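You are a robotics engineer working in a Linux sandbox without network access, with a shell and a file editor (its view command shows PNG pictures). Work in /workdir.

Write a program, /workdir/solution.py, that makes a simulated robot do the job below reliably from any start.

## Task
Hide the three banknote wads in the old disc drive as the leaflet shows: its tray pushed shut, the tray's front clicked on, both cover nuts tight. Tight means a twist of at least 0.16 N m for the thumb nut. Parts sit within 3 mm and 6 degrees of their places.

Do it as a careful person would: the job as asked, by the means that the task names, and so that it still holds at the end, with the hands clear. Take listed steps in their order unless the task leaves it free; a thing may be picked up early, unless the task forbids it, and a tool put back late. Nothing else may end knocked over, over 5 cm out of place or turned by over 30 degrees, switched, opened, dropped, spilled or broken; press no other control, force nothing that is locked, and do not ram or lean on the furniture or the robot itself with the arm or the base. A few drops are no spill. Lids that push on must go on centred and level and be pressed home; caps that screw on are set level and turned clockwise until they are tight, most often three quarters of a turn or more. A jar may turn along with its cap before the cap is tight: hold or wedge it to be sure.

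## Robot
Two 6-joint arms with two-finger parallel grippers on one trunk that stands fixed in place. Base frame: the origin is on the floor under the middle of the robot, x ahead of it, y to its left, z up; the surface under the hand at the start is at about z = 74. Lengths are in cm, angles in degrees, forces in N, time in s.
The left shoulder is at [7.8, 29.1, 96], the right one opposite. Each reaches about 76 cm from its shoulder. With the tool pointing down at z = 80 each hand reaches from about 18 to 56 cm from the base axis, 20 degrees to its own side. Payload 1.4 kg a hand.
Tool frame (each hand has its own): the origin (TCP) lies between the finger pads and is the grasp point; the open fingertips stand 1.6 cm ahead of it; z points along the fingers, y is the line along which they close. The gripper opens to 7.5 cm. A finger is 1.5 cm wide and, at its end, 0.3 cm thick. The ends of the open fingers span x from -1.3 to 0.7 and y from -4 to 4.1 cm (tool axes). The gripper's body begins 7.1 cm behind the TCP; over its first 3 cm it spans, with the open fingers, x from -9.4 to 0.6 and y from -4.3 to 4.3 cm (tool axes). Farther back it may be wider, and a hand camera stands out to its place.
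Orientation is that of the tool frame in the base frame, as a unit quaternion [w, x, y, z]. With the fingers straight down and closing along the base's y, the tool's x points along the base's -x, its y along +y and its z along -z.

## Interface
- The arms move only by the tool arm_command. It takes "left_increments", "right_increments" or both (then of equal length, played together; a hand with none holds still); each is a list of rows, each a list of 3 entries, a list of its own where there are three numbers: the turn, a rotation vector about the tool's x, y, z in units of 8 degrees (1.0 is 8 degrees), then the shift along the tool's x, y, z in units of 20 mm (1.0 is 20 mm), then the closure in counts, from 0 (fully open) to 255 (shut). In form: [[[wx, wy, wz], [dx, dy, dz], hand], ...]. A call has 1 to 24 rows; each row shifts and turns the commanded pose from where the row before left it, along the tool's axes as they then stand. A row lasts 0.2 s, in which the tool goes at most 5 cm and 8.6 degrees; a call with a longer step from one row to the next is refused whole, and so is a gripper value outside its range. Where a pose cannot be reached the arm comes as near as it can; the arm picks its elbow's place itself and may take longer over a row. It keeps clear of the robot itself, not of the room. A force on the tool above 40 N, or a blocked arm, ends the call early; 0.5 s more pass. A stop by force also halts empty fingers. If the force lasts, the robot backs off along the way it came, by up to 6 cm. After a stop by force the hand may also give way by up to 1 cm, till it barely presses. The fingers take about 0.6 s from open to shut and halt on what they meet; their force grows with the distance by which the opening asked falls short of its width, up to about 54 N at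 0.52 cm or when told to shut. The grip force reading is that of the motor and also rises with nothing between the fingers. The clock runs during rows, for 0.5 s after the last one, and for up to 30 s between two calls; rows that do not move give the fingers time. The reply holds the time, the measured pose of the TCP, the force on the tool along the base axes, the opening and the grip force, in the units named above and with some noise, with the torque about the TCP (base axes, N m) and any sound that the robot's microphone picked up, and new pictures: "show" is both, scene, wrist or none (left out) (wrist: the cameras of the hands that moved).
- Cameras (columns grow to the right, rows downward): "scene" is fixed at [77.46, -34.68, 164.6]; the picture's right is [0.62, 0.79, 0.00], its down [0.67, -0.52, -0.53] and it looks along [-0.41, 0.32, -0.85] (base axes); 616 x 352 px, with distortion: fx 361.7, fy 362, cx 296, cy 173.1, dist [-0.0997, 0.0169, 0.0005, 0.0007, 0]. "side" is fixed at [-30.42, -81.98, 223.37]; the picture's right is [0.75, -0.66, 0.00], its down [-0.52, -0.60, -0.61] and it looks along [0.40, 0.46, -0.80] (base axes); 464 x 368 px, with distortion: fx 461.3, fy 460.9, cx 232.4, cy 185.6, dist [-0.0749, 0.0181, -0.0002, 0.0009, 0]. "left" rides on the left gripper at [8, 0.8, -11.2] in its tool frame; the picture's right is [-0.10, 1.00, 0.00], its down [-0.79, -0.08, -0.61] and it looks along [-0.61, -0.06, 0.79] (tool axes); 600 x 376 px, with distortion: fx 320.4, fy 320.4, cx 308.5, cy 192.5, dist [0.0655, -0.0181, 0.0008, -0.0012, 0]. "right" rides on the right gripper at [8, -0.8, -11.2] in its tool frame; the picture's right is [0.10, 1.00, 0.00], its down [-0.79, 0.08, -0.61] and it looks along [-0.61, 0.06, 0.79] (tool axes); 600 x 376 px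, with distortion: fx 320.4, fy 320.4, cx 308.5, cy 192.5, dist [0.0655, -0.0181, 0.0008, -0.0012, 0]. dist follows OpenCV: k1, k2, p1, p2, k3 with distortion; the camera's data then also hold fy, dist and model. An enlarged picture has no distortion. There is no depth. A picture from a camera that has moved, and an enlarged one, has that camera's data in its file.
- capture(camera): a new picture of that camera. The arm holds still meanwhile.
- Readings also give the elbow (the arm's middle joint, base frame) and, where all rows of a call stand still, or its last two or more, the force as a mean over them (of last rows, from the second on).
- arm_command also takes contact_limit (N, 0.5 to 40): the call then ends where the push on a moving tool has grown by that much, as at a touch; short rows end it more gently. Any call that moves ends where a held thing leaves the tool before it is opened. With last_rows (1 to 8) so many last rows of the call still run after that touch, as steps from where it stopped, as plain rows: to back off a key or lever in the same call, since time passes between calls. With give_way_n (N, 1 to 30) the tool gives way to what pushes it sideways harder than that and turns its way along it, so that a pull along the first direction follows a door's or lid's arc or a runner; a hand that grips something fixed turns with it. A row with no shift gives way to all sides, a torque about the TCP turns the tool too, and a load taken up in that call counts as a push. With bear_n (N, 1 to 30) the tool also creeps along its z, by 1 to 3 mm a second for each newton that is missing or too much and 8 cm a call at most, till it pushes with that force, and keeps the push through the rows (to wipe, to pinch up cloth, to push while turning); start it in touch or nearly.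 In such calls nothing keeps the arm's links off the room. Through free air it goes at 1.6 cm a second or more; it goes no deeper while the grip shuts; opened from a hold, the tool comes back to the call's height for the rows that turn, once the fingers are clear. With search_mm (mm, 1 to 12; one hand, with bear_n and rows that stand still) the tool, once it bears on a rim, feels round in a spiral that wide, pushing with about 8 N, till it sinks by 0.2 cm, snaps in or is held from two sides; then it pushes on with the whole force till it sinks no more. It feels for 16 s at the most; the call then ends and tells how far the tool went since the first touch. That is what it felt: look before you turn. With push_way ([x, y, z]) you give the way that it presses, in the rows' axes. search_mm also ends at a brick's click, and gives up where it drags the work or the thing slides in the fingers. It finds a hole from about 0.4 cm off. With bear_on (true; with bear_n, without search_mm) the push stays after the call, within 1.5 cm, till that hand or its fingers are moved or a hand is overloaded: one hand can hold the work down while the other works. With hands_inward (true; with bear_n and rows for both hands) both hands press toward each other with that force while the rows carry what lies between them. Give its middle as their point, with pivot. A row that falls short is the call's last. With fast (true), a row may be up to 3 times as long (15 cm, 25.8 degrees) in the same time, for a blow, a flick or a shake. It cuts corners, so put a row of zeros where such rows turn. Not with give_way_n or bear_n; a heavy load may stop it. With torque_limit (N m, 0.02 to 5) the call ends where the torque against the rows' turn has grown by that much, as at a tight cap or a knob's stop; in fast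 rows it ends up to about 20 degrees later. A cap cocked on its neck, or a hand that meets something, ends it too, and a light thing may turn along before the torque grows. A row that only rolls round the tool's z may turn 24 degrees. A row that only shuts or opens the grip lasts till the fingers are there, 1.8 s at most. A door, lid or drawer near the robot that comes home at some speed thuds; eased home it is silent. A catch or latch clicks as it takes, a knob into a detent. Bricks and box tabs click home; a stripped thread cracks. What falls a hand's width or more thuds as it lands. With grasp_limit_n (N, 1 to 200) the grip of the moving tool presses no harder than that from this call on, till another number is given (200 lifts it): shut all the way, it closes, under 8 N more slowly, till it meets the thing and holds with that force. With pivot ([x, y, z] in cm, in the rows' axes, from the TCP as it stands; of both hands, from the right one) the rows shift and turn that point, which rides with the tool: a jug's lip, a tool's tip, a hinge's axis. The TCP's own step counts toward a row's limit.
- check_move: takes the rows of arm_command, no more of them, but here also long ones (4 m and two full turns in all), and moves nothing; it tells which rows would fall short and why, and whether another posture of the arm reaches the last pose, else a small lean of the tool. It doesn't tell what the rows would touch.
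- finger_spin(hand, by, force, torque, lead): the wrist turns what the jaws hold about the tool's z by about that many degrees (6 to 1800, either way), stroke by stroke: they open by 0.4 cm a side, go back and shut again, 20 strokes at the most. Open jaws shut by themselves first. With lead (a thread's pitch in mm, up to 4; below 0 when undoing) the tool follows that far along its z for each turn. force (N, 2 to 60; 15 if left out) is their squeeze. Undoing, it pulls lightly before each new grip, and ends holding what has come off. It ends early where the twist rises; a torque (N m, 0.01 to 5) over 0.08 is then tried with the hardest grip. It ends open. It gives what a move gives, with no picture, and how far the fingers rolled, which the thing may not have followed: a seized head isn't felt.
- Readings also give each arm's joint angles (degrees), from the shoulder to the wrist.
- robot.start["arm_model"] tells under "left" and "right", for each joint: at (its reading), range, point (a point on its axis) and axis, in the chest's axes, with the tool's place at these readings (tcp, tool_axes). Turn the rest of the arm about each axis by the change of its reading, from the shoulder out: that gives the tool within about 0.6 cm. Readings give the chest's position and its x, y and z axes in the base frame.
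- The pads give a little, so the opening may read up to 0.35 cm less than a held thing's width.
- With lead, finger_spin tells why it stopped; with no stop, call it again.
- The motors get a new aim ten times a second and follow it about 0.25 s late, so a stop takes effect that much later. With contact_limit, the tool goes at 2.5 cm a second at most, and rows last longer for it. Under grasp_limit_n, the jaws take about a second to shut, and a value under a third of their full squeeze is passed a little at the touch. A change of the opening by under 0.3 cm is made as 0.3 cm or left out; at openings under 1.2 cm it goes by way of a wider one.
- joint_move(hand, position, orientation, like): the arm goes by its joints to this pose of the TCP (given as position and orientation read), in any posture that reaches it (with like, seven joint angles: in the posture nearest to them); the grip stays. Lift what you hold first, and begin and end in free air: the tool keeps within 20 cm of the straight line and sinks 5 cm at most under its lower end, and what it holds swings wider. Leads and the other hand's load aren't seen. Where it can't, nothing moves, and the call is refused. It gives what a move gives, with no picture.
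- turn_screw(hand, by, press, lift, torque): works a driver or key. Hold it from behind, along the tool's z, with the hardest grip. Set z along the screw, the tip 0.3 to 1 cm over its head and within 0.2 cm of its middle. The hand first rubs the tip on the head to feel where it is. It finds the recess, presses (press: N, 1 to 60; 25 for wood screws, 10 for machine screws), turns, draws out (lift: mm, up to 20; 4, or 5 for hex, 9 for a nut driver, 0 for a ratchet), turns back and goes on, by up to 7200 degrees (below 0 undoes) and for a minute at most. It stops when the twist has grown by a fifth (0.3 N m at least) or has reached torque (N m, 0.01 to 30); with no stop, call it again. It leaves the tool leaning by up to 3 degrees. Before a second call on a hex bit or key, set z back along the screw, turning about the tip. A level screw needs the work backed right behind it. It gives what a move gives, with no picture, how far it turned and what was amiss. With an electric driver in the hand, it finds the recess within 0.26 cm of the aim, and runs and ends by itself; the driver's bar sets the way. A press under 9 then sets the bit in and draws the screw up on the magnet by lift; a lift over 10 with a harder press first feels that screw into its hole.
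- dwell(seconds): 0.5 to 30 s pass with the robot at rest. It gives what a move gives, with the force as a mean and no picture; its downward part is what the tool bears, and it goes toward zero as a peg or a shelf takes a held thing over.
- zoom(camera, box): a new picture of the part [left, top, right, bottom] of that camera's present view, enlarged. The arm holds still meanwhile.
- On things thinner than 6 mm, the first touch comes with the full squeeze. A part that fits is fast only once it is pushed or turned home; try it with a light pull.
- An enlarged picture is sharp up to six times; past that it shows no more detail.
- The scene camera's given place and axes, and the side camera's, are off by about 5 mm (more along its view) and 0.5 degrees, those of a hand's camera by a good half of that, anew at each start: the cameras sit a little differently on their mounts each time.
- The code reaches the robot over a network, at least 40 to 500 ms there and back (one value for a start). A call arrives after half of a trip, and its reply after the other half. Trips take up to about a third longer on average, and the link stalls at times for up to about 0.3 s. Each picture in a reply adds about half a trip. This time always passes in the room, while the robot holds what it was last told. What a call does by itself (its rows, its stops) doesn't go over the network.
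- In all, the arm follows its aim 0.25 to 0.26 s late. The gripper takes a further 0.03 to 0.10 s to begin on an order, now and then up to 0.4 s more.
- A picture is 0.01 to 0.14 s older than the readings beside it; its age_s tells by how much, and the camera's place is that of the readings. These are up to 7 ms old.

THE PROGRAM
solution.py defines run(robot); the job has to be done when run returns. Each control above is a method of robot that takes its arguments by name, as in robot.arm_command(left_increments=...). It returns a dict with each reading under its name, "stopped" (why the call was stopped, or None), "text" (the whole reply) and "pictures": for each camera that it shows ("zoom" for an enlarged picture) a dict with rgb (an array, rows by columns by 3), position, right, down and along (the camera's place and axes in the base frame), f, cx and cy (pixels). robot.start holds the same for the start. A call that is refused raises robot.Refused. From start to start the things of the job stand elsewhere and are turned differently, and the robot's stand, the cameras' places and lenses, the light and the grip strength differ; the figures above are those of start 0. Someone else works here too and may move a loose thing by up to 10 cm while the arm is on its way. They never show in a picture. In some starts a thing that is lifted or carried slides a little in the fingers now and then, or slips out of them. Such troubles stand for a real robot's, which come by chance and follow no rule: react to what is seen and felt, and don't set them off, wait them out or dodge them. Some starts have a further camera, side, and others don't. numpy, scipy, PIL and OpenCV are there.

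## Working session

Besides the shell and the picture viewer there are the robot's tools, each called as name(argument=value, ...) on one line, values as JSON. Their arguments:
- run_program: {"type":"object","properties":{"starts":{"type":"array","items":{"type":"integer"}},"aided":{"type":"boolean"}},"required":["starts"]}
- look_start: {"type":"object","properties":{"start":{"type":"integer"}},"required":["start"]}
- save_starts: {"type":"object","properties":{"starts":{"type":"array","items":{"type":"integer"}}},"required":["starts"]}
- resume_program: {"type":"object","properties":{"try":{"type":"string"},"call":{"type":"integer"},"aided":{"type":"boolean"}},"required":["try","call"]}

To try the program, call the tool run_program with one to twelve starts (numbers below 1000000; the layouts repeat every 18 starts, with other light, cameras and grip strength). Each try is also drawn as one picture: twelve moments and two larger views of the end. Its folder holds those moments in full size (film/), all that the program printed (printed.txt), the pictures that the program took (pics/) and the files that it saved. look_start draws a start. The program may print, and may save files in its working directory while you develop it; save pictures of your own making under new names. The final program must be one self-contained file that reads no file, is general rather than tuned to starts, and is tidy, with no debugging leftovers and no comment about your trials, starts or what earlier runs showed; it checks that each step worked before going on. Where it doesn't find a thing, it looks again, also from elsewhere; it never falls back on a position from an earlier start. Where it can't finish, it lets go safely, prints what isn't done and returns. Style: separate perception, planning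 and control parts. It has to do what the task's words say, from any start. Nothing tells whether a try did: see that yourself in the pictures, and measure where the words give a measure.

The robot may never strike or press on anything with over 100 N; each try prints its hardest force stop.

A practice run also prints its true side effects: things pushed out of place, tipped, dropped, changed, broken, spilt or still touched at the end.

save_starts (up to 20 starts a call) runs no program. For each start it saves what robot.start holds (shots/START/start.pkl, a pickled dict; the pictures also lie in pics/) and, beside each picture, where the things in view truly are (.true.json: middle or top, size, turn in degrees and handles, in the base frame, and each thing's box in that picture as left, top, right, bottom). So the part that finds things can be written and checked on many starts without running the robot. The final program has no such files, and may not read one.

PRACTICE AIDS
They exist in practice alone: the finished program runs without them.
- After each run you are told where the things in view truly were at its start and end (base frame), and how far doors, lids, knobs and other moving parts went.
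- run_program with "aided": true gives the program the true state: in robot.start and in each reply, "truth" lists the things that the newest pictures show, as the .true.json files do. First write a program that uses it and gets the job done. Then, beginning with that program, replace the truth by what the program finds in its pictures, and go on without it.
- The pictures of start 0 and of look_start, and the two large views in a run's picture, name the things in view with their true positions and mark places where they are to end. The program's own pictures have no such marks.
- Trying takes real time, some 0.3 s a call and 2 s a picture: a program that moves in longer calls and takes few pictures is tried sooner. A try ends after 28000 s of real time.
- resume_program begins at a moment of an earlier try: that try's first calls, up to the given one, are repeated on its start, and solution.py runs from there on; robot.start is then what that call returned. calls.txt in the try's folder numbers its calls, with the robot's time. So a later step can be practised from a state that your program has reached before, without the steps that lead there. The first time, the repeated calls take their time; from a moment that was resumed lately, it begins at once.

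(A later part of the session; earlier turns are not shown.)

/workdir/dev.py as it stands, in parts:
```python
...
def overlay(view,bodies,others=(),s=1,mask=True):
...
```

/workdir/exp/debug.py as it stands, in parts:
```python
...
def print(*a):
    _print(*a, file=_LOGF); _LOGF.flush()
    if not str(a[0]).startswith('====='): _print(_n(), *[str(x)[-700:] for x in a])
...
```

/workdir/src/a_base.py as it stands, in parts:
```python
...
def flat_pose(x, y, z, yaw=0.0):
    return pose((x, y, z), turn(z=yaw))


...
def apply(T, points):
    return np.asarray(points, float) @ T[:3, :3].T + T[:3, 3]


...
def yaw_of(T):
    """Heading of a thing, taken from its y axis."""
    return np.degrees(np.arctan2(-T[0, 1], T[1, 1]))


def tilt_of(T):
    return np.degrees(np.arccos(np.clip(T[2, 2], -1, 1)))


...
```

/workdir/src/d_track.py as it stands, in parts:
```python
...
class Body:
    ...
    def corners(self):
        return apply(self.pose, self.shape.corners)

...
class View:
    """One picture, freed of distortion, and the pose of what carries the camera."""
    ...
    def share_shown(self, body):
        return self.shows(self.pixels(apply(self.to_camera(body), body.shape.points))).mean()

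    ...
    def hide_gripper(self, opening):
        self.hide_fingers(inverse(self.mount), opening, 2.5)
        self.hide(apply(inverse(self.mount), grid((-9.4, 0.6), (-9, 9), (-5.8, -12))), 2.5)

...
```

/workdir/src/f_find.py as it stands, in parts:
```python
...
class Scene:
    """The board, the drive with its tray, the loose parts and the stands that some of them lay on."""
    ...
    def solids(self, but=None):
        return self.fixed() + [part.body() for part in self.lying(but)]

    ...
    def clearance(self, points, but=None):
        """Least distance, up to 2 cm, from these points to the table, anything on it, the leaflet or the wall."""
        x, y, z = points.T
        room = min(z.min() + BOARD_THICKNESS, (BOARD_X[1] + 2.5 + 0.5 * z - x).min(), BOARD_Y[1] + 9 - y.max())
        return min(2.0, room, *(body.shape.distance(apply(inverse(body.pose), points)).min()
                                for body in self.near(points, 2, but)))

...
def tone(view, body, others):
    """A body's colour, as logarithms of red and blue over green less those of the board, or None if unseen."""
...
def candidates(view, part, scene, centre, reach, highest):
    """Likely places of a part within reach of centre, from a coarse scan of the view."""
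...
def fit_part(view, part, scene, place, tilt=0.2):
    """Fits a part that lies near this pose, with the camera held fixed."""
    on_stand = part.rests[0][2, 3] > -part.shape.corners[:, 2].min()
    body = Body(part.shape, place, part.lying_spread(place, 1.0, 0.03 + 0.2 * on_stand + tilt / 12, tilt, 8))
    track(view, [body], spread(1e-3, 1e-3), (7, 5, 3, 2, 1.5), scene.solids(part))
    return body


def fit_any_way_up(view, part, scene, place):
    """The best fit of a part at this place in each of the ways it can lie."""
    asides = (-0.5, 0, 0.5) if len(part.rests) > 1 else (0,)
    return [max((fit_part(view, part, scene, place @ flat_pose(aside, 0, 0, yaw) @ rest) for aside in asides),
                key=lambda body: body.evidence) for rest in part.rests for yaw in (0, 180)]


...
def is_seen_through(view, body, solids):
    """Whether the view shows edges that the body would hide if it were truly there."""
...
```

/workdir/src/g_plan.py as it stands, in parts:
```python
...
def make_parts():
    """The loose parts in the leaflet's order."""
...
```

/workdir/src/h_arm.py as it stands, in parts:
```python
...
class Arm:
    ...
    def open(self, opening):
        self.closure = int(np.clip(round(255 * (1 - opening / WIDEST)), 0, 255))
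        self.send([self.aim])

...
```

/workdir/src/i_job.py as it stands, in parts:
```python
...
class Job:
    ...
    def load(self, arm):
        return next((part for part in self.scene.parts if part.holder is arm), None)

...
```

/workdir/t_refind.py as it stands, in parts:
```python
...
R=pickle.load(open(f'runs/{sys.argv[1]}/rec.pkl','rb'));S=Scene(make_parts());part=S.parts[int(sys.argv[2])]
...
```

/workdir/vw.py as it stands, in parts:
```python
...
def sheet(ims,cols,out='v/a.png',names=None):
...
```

View /workdir/v/a.png

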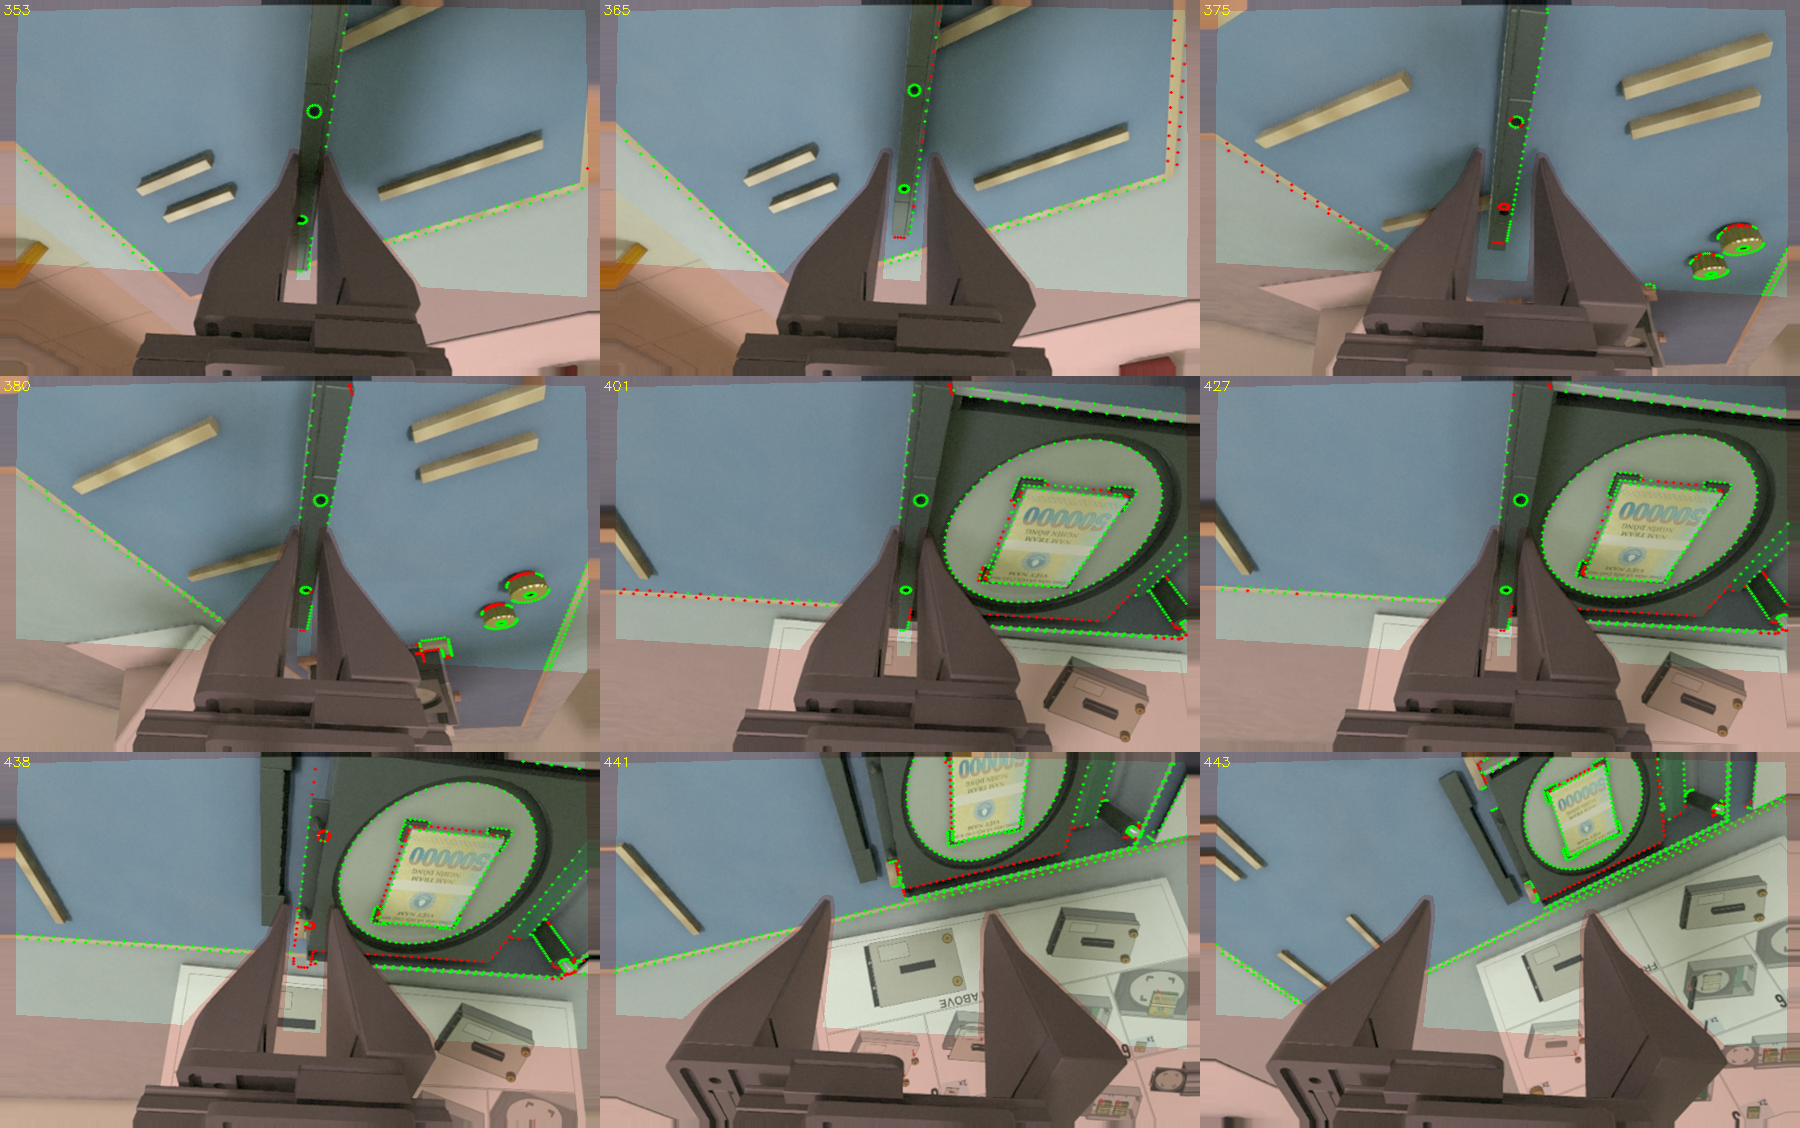

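```bash
cd /workdir && cat t_refind.py; cat > t_dbg.py <<'E'
from dev import *
run=sys.argv[1];R=pickle.load(open(f'runs/{run}/rec.pkl','rb'));idx=int(sys.argv[2])
S=Scene(make_parts());S.tray_out=0
ck=R['check'][max(R['check'])]
for p,s in zip(S.parts,ck['parts']): vars(p).update(s)
part=S.parts[idx]
f=lambda T:f'[{T[0,3]:.2f} {T[1,3]:.2f} {T[2,3]:.2f} y{yaw_of(T):.1f} t{tilt_of(T):.1f}]'
ims=[]
for L in R['log']:
    if L['n'] not in map(int,sys.argv[5:]): continue
    v=View(R['calls'][L['k']][2]['pictures'][L['arm']],L['carrier'],L['mount']);v.hide_gripper(L['opening'])
    print('==',L['n']);c=np.array([float(sys.argv[3]),float(sys.argv[4])])
    inside=(part.shape.corners+part.shape.corners.mean(0)*9)/10;best=None
    for place,rest in candidates(v,part,S,c,(14,21),5.5):
        for tilt in (0.2,12):
            b=fit_part(v,part,S,place@rest,tilt);sol=S.solids(part)
            print(f(place@rest),f(b.pose),'m%.2f ev%.0f'%(b.match,b.evidence),'shown %.2f'%v.share_shown(b),tone(v,b,sol),is_seen_through(v,b,sol),'%.2f'%S.clearance(apply(b.pose,np.vstack([part.shape.points,inside])),part))
    T=flat_pose(-0.5,-12.7,0,-96)
    for b in fit_any_way_up(v,part,S,T)+fit_any_way_up(v,part,S,T@flat_pose(0,0,0,6)): print('  true?',f(b.pose),'m%.2f ev%.0f'%(b.match,b.evidence),tone(v,b,S.solids(part)))
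    b=max(fit_any_way_up(v,part,S,T),key=lambda b:b.evidence)
    ims.append(overlay(v,[b],S.solids(part),s=2)[:400,300:1000])
sheet(ims,2)
E
OMP_NUM_THREADS=1 python3 t_dbg.py 031_start41 4 0 -10.66 441 443
```

```text
# t_refind.py run part_index n... : rerun find on the looks n of a run
from dev import *
R=pickle.load(open(f'runs/{sys.argv[1]}/rec.pkl','rb'));S=Scene(make_parts());part=S.parts[int(sys.argv[2])]
for L in R['log']:
    if L['n'] not in map(int,sys.argv[3:]): continue
    pic=(R['calls'][L['k']][2] if L['k']>=0 else R['start'])['pictures'][L['arm']]
    v=View(pic,L['carrier'],L['mount']);v.hide_gripper(L['opening']);S.tray_out=L['tray']
    for i,T,h,m,s in L['notes']:
        if S.parts[i] is not part and not h: S.parts[i].pose=T
    t=time.time();b=search(v,part,S,np.array((-3.5,-3.)),(20,42),5.5)
    print(L['n'],L['arm'],None if b is None else (b.pose[:3,3],round(yaw_of(b.pose)),round(tilt_of(b.pose)),round(b.match,2),round(b.evidence,1)),round(time.time()-t))
== 441
[8.72 -2.53 0.76 y-0.0 t0.0] [8.72 -2.53 0.76 y-0.0 t0.0] m0.00 ev-0 shown 1.00 None False -0.03
[8.72 -2.53 0.76 y-0.0 t0.0] [8.72 -2.53 0.76 y-0.0 t0.0] m0.00 ev-0 shown 1.00 None False -0.03
[21.05 -15.00 -0.20 y78.0 t90.0] [21.40 -15.52 -0.20 y77.5 t90.0] m0.29 ev-8 shown 1.00 [ 0.27 -0.33] False -14.91
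[21.05 -15.00 -0.20 y78.0 t90.0] [21.13 -15.45 -0.07 y77.1 t90.5] m0.26 ev-7 shown 1.00 [ 0.28 -0.32] False -14.64
[2.58 -11.09 0.60 y108.0 t90.0] [2.24 -11.03 0.60 y110.2 t90.0] m0.21 ev-12 shown 0.91 [ 0.14 -0.35] False -0.27
[2.58 -11.09 0.60 y108.0 t90.0] [2.49 -10.98 0.53 y111.0 t86.4] m0.21 ev-12 shown 0.92 [ 0.14 -0.35] False -0.33
[6.01 -3.36 3.60 y162.0 t90.0] [5.99 -3.30 3.60 y164.4 t90.0] m0.31 ev-11 shown 1.00 [ 0.13 -0.47] True -0.41
[6.01 -3.36 3.60 y162.0 t90.0] [6.03 -3.34 3.54 y163.4 t85.8] m0.33 ev-8 shown 1.00 [ 0.12 -0.47] True -0.40
[0.00 -12.81 0.60 y90.0 t90.0] [-0.44 -12.83 0.60 y90.5 t90.0] m0.37 ev-4 shown 0.63 [ 0.14 -0.38] False -0.00
[0.00 -12.81 0.60 y90.0 t90.0] [-0.17 -12.84 0.47 y90.2 t90.0] m0.38 ev-4 shown 0.67 [ 0.13 -0.38] False -0.38
[8.72 5.10 0.76 y-0.0 t0.0] [8.72 5.10 0.76 y-0.0 t0.0] m0.00 ev-0 shown 1.00 None False -0.03
[8.72 5.10 0.76 y-0.0 t0.0] [8.72 5.10 0.76 y-0.0 t0.0] m0.00 ev-0 shown 1.00 None False -0.03
  true? [-0.68 -12.96 0.76 y-89.6 t0.0] m0.66 ev6 [ 0.14 -0.37]
  true? [-0.68 -12.96 0.76 y90.4 t0.0] m0.67 ev7 [ 0.14 -0.37]
  true? [-0.44 -12.83 0.60 y-89.6 t90.0] m0.37 ev-4 [ 0.14 -0.38]
  true? [-0.44 -12.83 0.60 y90.4 t90.0] m0.37 ev-4 [ 0.14 -0.38]
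  true? [-0.45 -12.83 0.60 y-89.6 t90.0] m0.92 ev11 [ 0.13 -0.38]
  true? [-0.44 -12.92 0.60 y91.1 t90.0] m0.87 ev9 [ 0.14 -0.37]
  true? [-0.68 -13.00 0.76 y-89.4 t180.0] m0.72 ev8 [ 0.14 -0.37]
  true? [-0.68 -12.96 0.76 y90.4 t180.0] m0.69 ev6 [ 0.14 -0.37]
  true? [-0.68 -12.96 0.76 y-89.6 t0.0] m0.66 ev6 [ 0.14 -0.37]
  true? [-0.68 -12.96 0.76 y90.5 t0.0] m0.67 ev7 [ 0.14 -0.37]
  true? [-0.44 -12.83 0.60 y-89.5 t90.0] m0.37 ev-4 [ 0.14 -0.38]
  true? [-0.44 -12.83 0.60 y90.5 t90.0] m0.37 ev-4 [ 0.13 -0.38]
  true? [-0.44 -12.83 0.60 y-89.6 t90.0] m0.92 ev11 [ 0.13 -0.38]
  true? [-0.44 -12.92 0.60 y91.2 t90.0] m0.87 ev9 [ 0.14 -0.37]
  true? [-0.68 -13.00 0.76 y-89.3 t180.0] m0.72 ev8 [ 0.14 -0.37]
  true? [-0.68 -12.96 0.76 y90.4 t180.0] m0.69 ev6 [ 0.14 -0.37]
== 443
[-0.54 -12.29 0.60 y90.0 t90.0] [-0.50 -12.57 0.60 y87.9 t90.0] m0.27 ev-12 shown 1.00 [ 0.12 -0.37] False 0.00
[-0.54 -12.29 0.60 y90.0 t90.0] [-0.54 -12.54 0.68 y87.4 t90.0] m0.33 ev-11 shown 1.00 [ 0.12 -0.37] False 0.05
[5.96 -3.22 3.76 y-0.0 t0.0] [6.09 -3.43 3.76 y-0.2 t0.0] m0.68 ev15 shown 1.00 [ 0.05 -0.48] False -0.39
[5.96 -3.22 3.76 y-0.0 t0.0] [6.07 -3.41 3.75 y-0.4 t3.1] m0.68 ev15 shown 1.00 [ 0.08 -0.47] False -0.39
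[8.43 4.38 0.76 y-0.0 t0.0] [8.43 4.38 0.76 y-0.0 t0.0] m0.00 ev-0 shown 1.00 None False -0.32
[8.43 4.38 0.76 y-0.0 t0.0] [8.43 4.38 0.76 y-0.0 t0.0] m0.00 ev-0 shown 1.00 None False -0.32
[8.76 -5.42 0.60 y6.0 t90.0] [8.95 -5.41 0.60 y2.9 t90.0] m0.34 ev-2 shown 1.00 [ 0.04 -0.05] False 0.00
[8.76 -5.42 0.60 y6.0 t90.0] [8.99 -5.40 0.79 y3.8 t89.9] m0.41 ev-1 shown 1.00 [ 0.05 -0.09] False -0.26
[9.13 0.90 0.60 y168.0 t90.0] [8.83 0.95 0.60 y173.0 t90.0] m0.45 ev0 shown 1.00 [ 0.3 -0.5] False -0.10
[9.13 0.90 0.60 y168.0 t90.0] [9.09 1.18 0.76 y174.3 t90.3] m0.77 ev4 shown 1.00 [ 0.13 -0.35] False -0.38
[-6.97 -12.67 0.60 y90.0 t90.0] [-6.97 -12.89 0.60 y90.5 t90.0] m0.27 ev-9 shown 0.60 [ 0.13 -0.34] False 0.00
[-6.97 -12.67 0.60 y90.0 t90.0] [-6.97 -12.89 0.62 y90.5 t90.3] m0.27 ev-9 shown 0.60 [ 0.13 -0.35] False 0.01
  true? [-0.54 -12.97 0.76 y-89.5 t0.0] m0.65 ev8 [ 0.12 -0.35]
  true? [-0.54 -12.97 0.76 y90.5 t0.0] m0.67 ev9 [ 0.12 -0.36]
  true? [-0.51 -12.60 0.60 y-92.2 t90.0] m0.27 ev-12 [ 0.12 -0.36]
  true? [-0.51 -12.60 0.60 y87.8 t90.0] m0.27 ev-12 [ 0.12 -0.36]
  true? [-0.54 -12.83 0.60 y-89.5 t90.0] m0.93 ev15 [ 0.12 -0.36]
  true? [-0.54 -12.89 0.60 y90.1 t90.0] m0.87 ev14 [ 0.12 -0.36]
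  true? [-0.54 -12.99 0.76 y-89.5 t180.0] m0.67 ev8 [ 0.12 -0.36]
  true? [-0.54 -12.97 0.76 y90.5 t180.0] m0.66 ev8 [ 0.12 -0.35]
  true? [-0.54 -12.97 0.76 y-89.5 t0.0] m0.65 ev8 [ 0.12 -0.36]
  true? [-0.54 -12.97 0.76 y90.6 t0.0] m0.67 ev9 [ 0.12 -0.36]
  true? [-0.52 -12.83 0.60 y-89.5 t90.0] m0.41 ev-3 [ 0.13 -0.36]
  true? [-0.52 -12.83 0.60 y90.5 t90.0] m0.41 ev-3 [ 0.13 -0.36]
  true? [-0.54 -12.83 0.60 y-89.5 t90.0] m0.93 ev15 [ 0.13 -0.36]
  true? [-0.54 -12.89 0.60 y90.2 t90.0] m0.88 ev14 [ 0.12 -0.36]
  true? [-0.54 -12.99 0.76 y-89.5 t180.0] m0.67 ev8 [ 0.12 -0.36]
  true? [-0.54 -12.97 0.76 y90.5 t180.0] m0.66 ev8 [ 0.12 -0.36]
```

View /workdir/v/a.png

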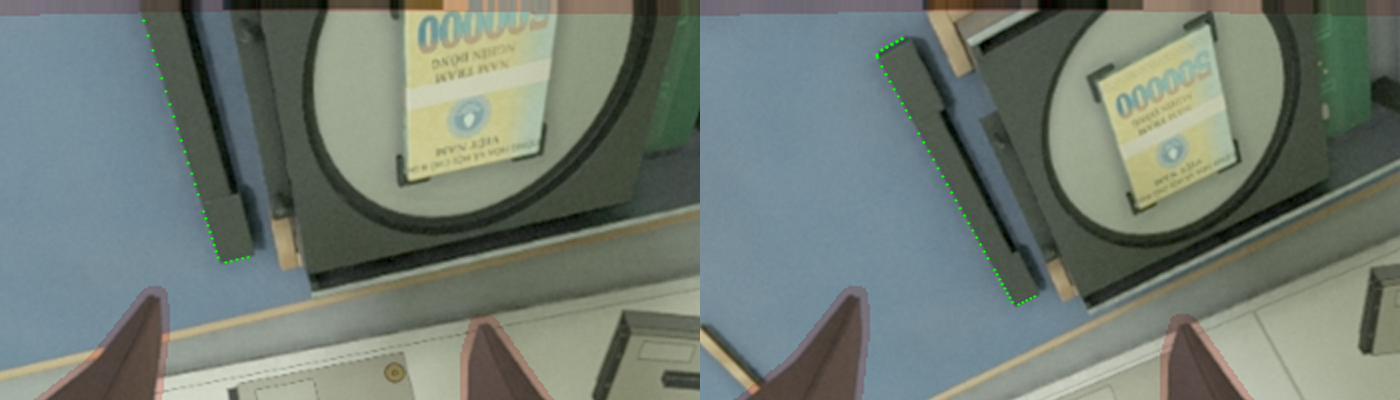

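```bash
cd /workdir && for r in 031_start39 031_start41; do grep -n -B7 -A22 "STOPPED" runs/$r/log.txt | cut -c1-200; done | head -130; grep -l "left the tool" runs/*/log.txt
```

```text
298- 495      look left 0.82 [-0.02 -0.02 -0.01 -0.02  0.03 -0.06] cover:0.81/55 nut:0.91/36[-5.20 8.66 4.58 y0.0 t0.8]
299- 499      settle [-5.20 8.66 6.46 y80.0 t180.0] 0.12 1 4 -> None (4) [-0.06 -0.12 -0.   -0.16  0.22 -0.21]
300- 500      shut 30 -> None (1) (2.27, 29.0)
301- 501      turn_against ([-5.20 8.66 6.31 y73.5 t180.0]) 0.15 -> False (1) twist 0.06
302- 505      look left 0.82 [-0.    0.    0.01 -0.01  0.    0.01] cover:0.82/56 nut:0.89/36[-5.18 8.66 4.54 y0.0 t0.8]
303- 506      settle [-5.18 8.66 6.42 y80.0 t180.0] 0.12 1 4 -> None (1) [ 0.02 -0.    0.08 -0.09 -0.12  0.08]
304- 507      shut 30 -> None (1) (2.27, 28.1)
305: 508        STOPPED stopped in row 14 (left hand): the torque grew by the amount asked; the commanded pose is now the measured one
306- 508      turn_against ([-5.18 8.66 6.27 y73.5 t180.0]) 0.15 -> True (1) twist -0.10
307- 512      look left 0.82 [ 0.02  0.01 -0.01  0.01 -0.01  0.04] cover:0.81/54 nut:0.91/36[-5.20 8.65 4.52 y0.0 t0.8]
308- 513      settle [-5.20 8.65 6.40 y80.0 t180.0] 0.12 1 4 -> None (1) [-0.02  0.06  0.01 -0.04  0.26 -0.23]
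309- 514      shut 60 -> None (1) (2.24, 51.0)
310- 532      wring [-5.2   8.65  4.52] 0.36 -> 0.36 (18) twist 0.35
311-===== 9 second nut tight call 535 cpu 76
312- 535  screw_on thumb nut
313- 535    start_thread thumb nut
314- 535      fetch thumb nut
315- 535        transfer thumb nut -> (<left p25 h-60 w2.3> [5.20 8.70 4.40 y90.0 t0.0] True) (0) 
316- 535        pick thumb nut <left p25 h-60 w2.3>
317- 538          look left 0.67 [ 0.06  0.11 -0.07  0.25 -0.08  0.1 ] nut:0.84/29[-13.35 -20.39 0.02 y-0.0 t0.0]
318- 540          look left 0.76 [-0.07 -0.04 -0.    0.05 -0.01 -0.08] nut:0.82/34[-13.30 -20.33 0.04 y-0.0 t0.1]
319- 541          settle [-13.53 -19.92 3.84 y-60.0 t154.9] 0.15 -> None (0) [-0.02  0.01  0.13 -0.33 -0.21 -0.13]
320- 543          look left 0.78 [ 0.02 -0.   -0.01  0.02 -0.04  0.01] nut:0.83/35[-13.31 -20.31 0.04 y-0.0 t0.1]
321- 544          settle [-13.55 -19.90 2.05 y-60.0 t154.9] 0.09 2.00 -> None (1) [-0.02  0.04  0.03 -0.29 -0.14 -0.13]
322- 545          shut 60 -> None (1) (2.27, 50.4)
323- 547          look left 0.60 [-0.02  0.06 -0.07  0.17  0.05 -0.01] nut*:0.89/24[-13.23 -20.20 2.28 y0.1 t1.2]
324- 547        pick  -> True (12) 
325- 547      fetch  -> [5.20 8.70 4.40 y90.0 t0.0] (12) 
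326- 547      line_up thumb nut [5.20 8.70 4.40 y90.0 t0.0] [[0.   0.   2.2 ] [0.   0.   1.25]]
327: 548        STOPPED stopped in row 7 (left hand): the held thing left the tool; the commanded pose is now the measured one
328-Starting over: stopped in row 7 (left hand): the held thing left the tool; the commanded pose is now the measured one
329- 548  regroup 
330- 551    look left 0.80 [-0.03 -0.04 -0.07  0.04 -0.01 -0.09] front:0.93/49 cover:0.90/21
331-===== 9 second nut tight call 551 cpu 77
332- 551  screw_on thumb nut
333- 551    recover thumb nut
334- 551      view_from [[-14.25 -30.61   0.  ] [-14.25  -4.61   0.  ] [ -5.59 -30.61   0.  ] [ -5.59  -4.61   0.  ]] [-19.58 -17.61  24.14] None
335- 554        look right 0.72 [ 0.01 -0.07 -0.02 -0.07  0.   -0.16] front:0.49/37 cover:0.89/65
336- 554      view_from  -> View (3) 
337- 554      find (View) thumb nut Scene (-9.92 -17.61) (14 21) 5.50 -> True (0) ('[-12.90 -19.97 -0.00 y-0.0 t0.0]', array([ 0.41, -1.4 ], dtype=float32))
338- 554    start_thread thumb nut
339- 554      fetch thumb nut
340- 554        transfer thumb nut -> (<left p20 h-60 w2.3> [5.20 8.70 4.40 y60.0 t0.0] True) (0) 
341- 554        pick thumb nut <left p20 h-60 w2.3>
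342- 558          look left 0.72 [ 0.11  0.09 -0.02  0.11 -0.11  0.11] front:0.68/5 nut:0.88/28[-12.95 -20.03 0.01 y-0.0 t0.0]
343- 560          look left 0.71 [-0.06 -0.06  0.02 -0.06 -0.   -0.07] nut:0.86/34[-12.87 -19.97 0.02 y-0.0 t0.0]
344- 562          settle [-13.06 -19.65 3.82 y-60.0 t160.0] 0.15 -> None (1) [0.08 0.05 0.1  0.14 0.15 0.04]
345- 564          look left 0.75 [ 0.03  0.03 -0.02  0.03 -0.05  0.03] nut:0.86/35[-12.88 -19.96 0.04 y-0.0 t0.0]
346- 565          settle [-13.06 -19.64 2.04 y-60.0 t160.0] 0.09 2.00 -> None (1) [ 0.06  0.01  0.06  0.07  0.07 -0.03]
347- 566          shut 60 -> None (1) (2.21, 50.4)
348- 568          look left 0.64 [-0.02  0.06 -0.08  0.17  0.06 -0.04] nut*:0.89/24[-12.95 -19.89 2.09 y0.0 t0.3]
349- 568        pick  -> True (14) 
--
430- 735      look left 0.79 [ 0.   -0.01 -0.   -0.01 -0.01  0.  ] cover:0.92/23 nut:0.84/36[5.09 8.58 4.58 y0.0 t0.3]
431- 735      settle [4.80 8.33 6.59 y40.0 t160.0] 0.12 1 4 -> None (0) [-0.08  0.03 -0.19  0.16  0.07  0.14]
432- 736      shut 30 -> None (1) (2.27, 29.2)
433- 737      turn_against ([4.78 8.36 6.44 y34.8 t160.0]) 0.15 -> False (1) twist 0.10
434- 741      look left 0.79 [-0.02  0.01 -0.01  0.01  0.04  0.01] cover:0.92/24 nut:0.84/36[5.11 8.55 4.56 y0.0 t0.3]
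435- 742      settle [4.82 8.31 6.57 y40.0 t160.0] 0.12 1 4 -> None (1) [ 0.08 -0.07  0.16 -0.23 -0.52 -0.23]
436- 743      shut 30 -> None (1) (2.3, 29.8)
437: 744        STOPPED stopped in row 23 (left hand): the torque grew by the amount asked; the commanded pose is now the measured one
438- 744      turn_against ([4.80 8.34 6.42 y34.8 t160.0]) 0.15 -> True (1) twist -0.04
439- 748      look left 0.77 [ 0.04  0.01  0.02 -0.06 -0.07  0.05] cover:0.91/25 nut:0.16/2 nut:0.86/36[5.07 8.54 4.52 y0.0 t0.3]
440- 750      settle [4.78 8.30 6.52 y40.0 t160.0] 0.12 1 4 -> None (2) [ 0.02  0.07  0.02 -0.04 -0.14 -0.27]
441- 751      shut 60 -> None (1) (2.27, 51.4)
442- 765      wring [5.07 8.54 4.52] 0.36 -> 0.38 (14) twist 0.48
443- 768  clear_hands 
444-end 769 cpu 83
76- 101        settle [-12.12 25.02 1.76 y9.3 t144.6] 0.09 2.00 -> None (2) [ 0.   -0.06 -0.05 -0.09 -0.24  0.01]
77- 102        shut 15 -> None (1) (5.03, 11.8)
78- 104        look left 0.72 [-0.02 -0.   -0.    0.07  0.05 -0.1 ] wad*:0.67/71[-11.27 24.92 2.84 y9.1 t3.6] cover:0.88/59
79- 104      pick  -> True (12) 
80- 104    fetch  -> [0.00 2.60 0.26 y-0.0 t0.0] (16) 
81- 104    insert thick wad [0.00 2.60 0.26 y-0.0 t0.0] 0.17
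82- 104      line_up thick wad [0.00 2.60 0.26 y-0.0 t0.0] [[0.   0.   2.2 ] [0.   0.   0.85]]
83: 107        STOPPED stopped in row 1 (left hand): the held thing left the tool; the commanded pose is now the measured one
84-Starting over: stopped in row 1 (left hand): the held thing left the tool; the commanded pose is now the measured one
85- 107  regroup 
86- 110    look left 0.72 [-0.09 -0.06 -0.12  0.24  0.08 -0.3 ] wad:0.93/64 cover:0.69/14
87-===== 2 second thick wad into its pocket call 110 cpu 57
88- 110  seat thick wad
89- 110    fetch thick wad
90- 110      recover thick wad
91- 110        view_from [[ -4.45 -10.68   0.  ] [ -4.45  15.32   0.  ] [  4.21 -10.68   0.  ] [  4.21  15.32   0.  ]] [-9.78  2.32 24.14] None
92- 110        view_from [[ -4.45 -10.68   0.  ] [ -4.45  15.32   0.  ] [  4.21 -10.68   0.  ] [  4.21  15.32   0.  ]] [-15.03   2.32  21.3 ] None
93- 115          look right 0.73 [ 0.71 -0.28 -0.38  0.01 -0.47 -0.61] wad:0.88/95 cover:0.88/59
94- 115        view_from  -> View (5) 
95- 115        find (View) thick wad Scene (-0.12 2.32) (14 21) 5.50 -> False (0) ('[-0.12 2.32 3.33 y0.1 t0.2]', array([ 0.07, -0.59], dtype=float32))
96- 115        view_from [[ -5.79 -14.68   0.  ] [ -5.79  19.32   0.  ] [  5.55 -14.68   0.  ] [  5.55  19.32   0.  ]] [-12.75   2.32  31.57] None
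97- 115        view_from [[ -5.79 -14.68   0.  ] [ -5.79  19.32   0.  ] [  5.55 -14.68   0.  ] [  5.55  19.32   0.  ]] [-19.62   2.32  27.85] None
98- 117          look right 0.80 [-0.52  0.23  0.23  0.15  0.62  0.59] wad:0.94/61 card:0.78/18 cover:0.92/97
99- 117        view_from  -> View (2) 
100- 117        find (View) thick wad Scene (-0.12 2.32) (14 21) 5.50 -> False (0) ('[-0.12 2.32 3.33 y0.1 t0.2]', array([ 0.07, -0.59], dtype=float32))
101- 117        view_from [[-18.67 -17.     0.  ] [-18.67  17.     0.  ] [ -7.33 -17.     0.  ] [ -7.33  17.     0.  ]] [-25.63   0.    31.57] None
102- 119          look right 0.73 [ 0.06  0.01 -0.03 -0.1  -0.21  0.04] wad:0.93/46 card:0.58/80 wad:0.43/2 front:0.89/65 cover:0.93/59 nut:0.72/18 nut:0.75/19
103- 119        view_from  -> View (2) 
104- 119        find (View) thick wad Scene (-13 0) (14 21) 5.50 -> True (0) ('[0.06 2.63 0.26 y0.2 t0.0]', array([ 0.07, -0.59], dtype=float32))
105- 119      transfer thick wad -> (<right p25 h-0 w5.08> [0.00 2.60 0.26 y-0.0 t0.0] True) (0) 
--
211- 312          settle [-14.16 -0.08 4.11 y89.9 t180.0] 0.15 -> None (3) [-0.04  0.12  0.03 -0.01 -0.12 -0.02]
212- 314          look right 0.80 [ 0.01 -0.09 -0.05 -0.13  0.02 -0.11] card:0.73/16 wad:0.73/11 front:0.82/48[-14.18 -0.09 0.79 y180.0 t0.1]
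213- 320          settle [-14.18 -0.09 2.33 y90.0 t179.9] 0.09 2.00 -> None (6) [-0.06  0.05 -0.01 -0.4   0.16  0.13]
214- 321          shut 25 -> None (1) (1.15, 21.4)
215- 323          look right 0.78 [-0.01  0.01  0.01 -0.02 -0.05  0.05] card:0.80/26 wad:0.81/31 front*:0.87/35[-14.01 -0.10 3.38 y179.6 t0.3]
216- 323        pick  -> True (19) 
217- 323        set_down tray front [-1.00 -21.00 0.76 y180.0 t0.0]
218: 324          STOPPED stopped in row 4 (right hand): the held thing left the tool; the commanded pose is now the measured one
219-Starting over: stopped in row 4 (right hand): the held thing left the tool; the commanded pose is now the measured one
220- 324  regroup 
221- 327    look right 0.72 [-0.05  0.07  0.01  0.01 -0.02  0.08] card:0.79/30 wad:0.77/99 cover:0.84/22
222-===== 6 tray front clicked on call 327 cpu 69
223- 327  click_on tray front
224- 327    set_on_pins tray front
225- 327      fetch tray front
226- 327        recover tray front
227- 327          view_from [[-16.29 -14.81   0.  ] [-16.29  11.19   0.  ] [ -7.62 -14.81   0.  ] [ -7.62  11.19   0.  ]] [-21.61  -1.81  24.14] None
228- 330            look right 0.79 [-0.12  0.06  0.04  0.05  0.19  0.1 ] card:0.60/13 wad:0.94/67 cover:0.93/56 nut:0.79/24 nut:0.80/27
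229- 330          view_from  -> View (3) 
230- 330          find (View) tray front Scene (-11.96 -1.81) (14 21) 5.50 -> True (0) ('[-14.37 -0.03 0.76 y176.6 t0.0]', array([ 0.07, -0.37], dtype=float32))
231- 330        is_upright tray front
232- 330          inspect tray front
233- 330            view_from .. [-28.09   0.79  17.94]
234- 333              look left 0.76 [ 0.03  0.03 -0.03  0.06 -0.04  0.14] card:0.31/21 wad:0.88/43 front:0.86/123[-14.41 0.03 0.77 y176.5 t0.0] cover:0.90/42 nut:0.74/22 nut:0.68/16
235- 333            view_from  -> View (3) 
236- 333            view_from .. [-0.69 -0.78 17.95]
237- 337              look right 0.82 [-0.03 -0.09  0.01 -0.17 -0.   -0.12] card:0.76/23 front:0.68/79[-14.39 0.01 0.76 y176.5 t0.0] cover:0.91/32
238- 337            view_from  -> View (4) 
239- 337        is_upright  -> True (7) 
240- 337        transfer tray front -> (<right p0 h-90 w1.21> [-3.00 -33.00 0.76 y-30.0 t0.0] False) (0) 
runs/028_start10/log.txt
runs/029_start1/log.txt
runs/031_start39/log.txt
runs/031_start41/log.txt
```

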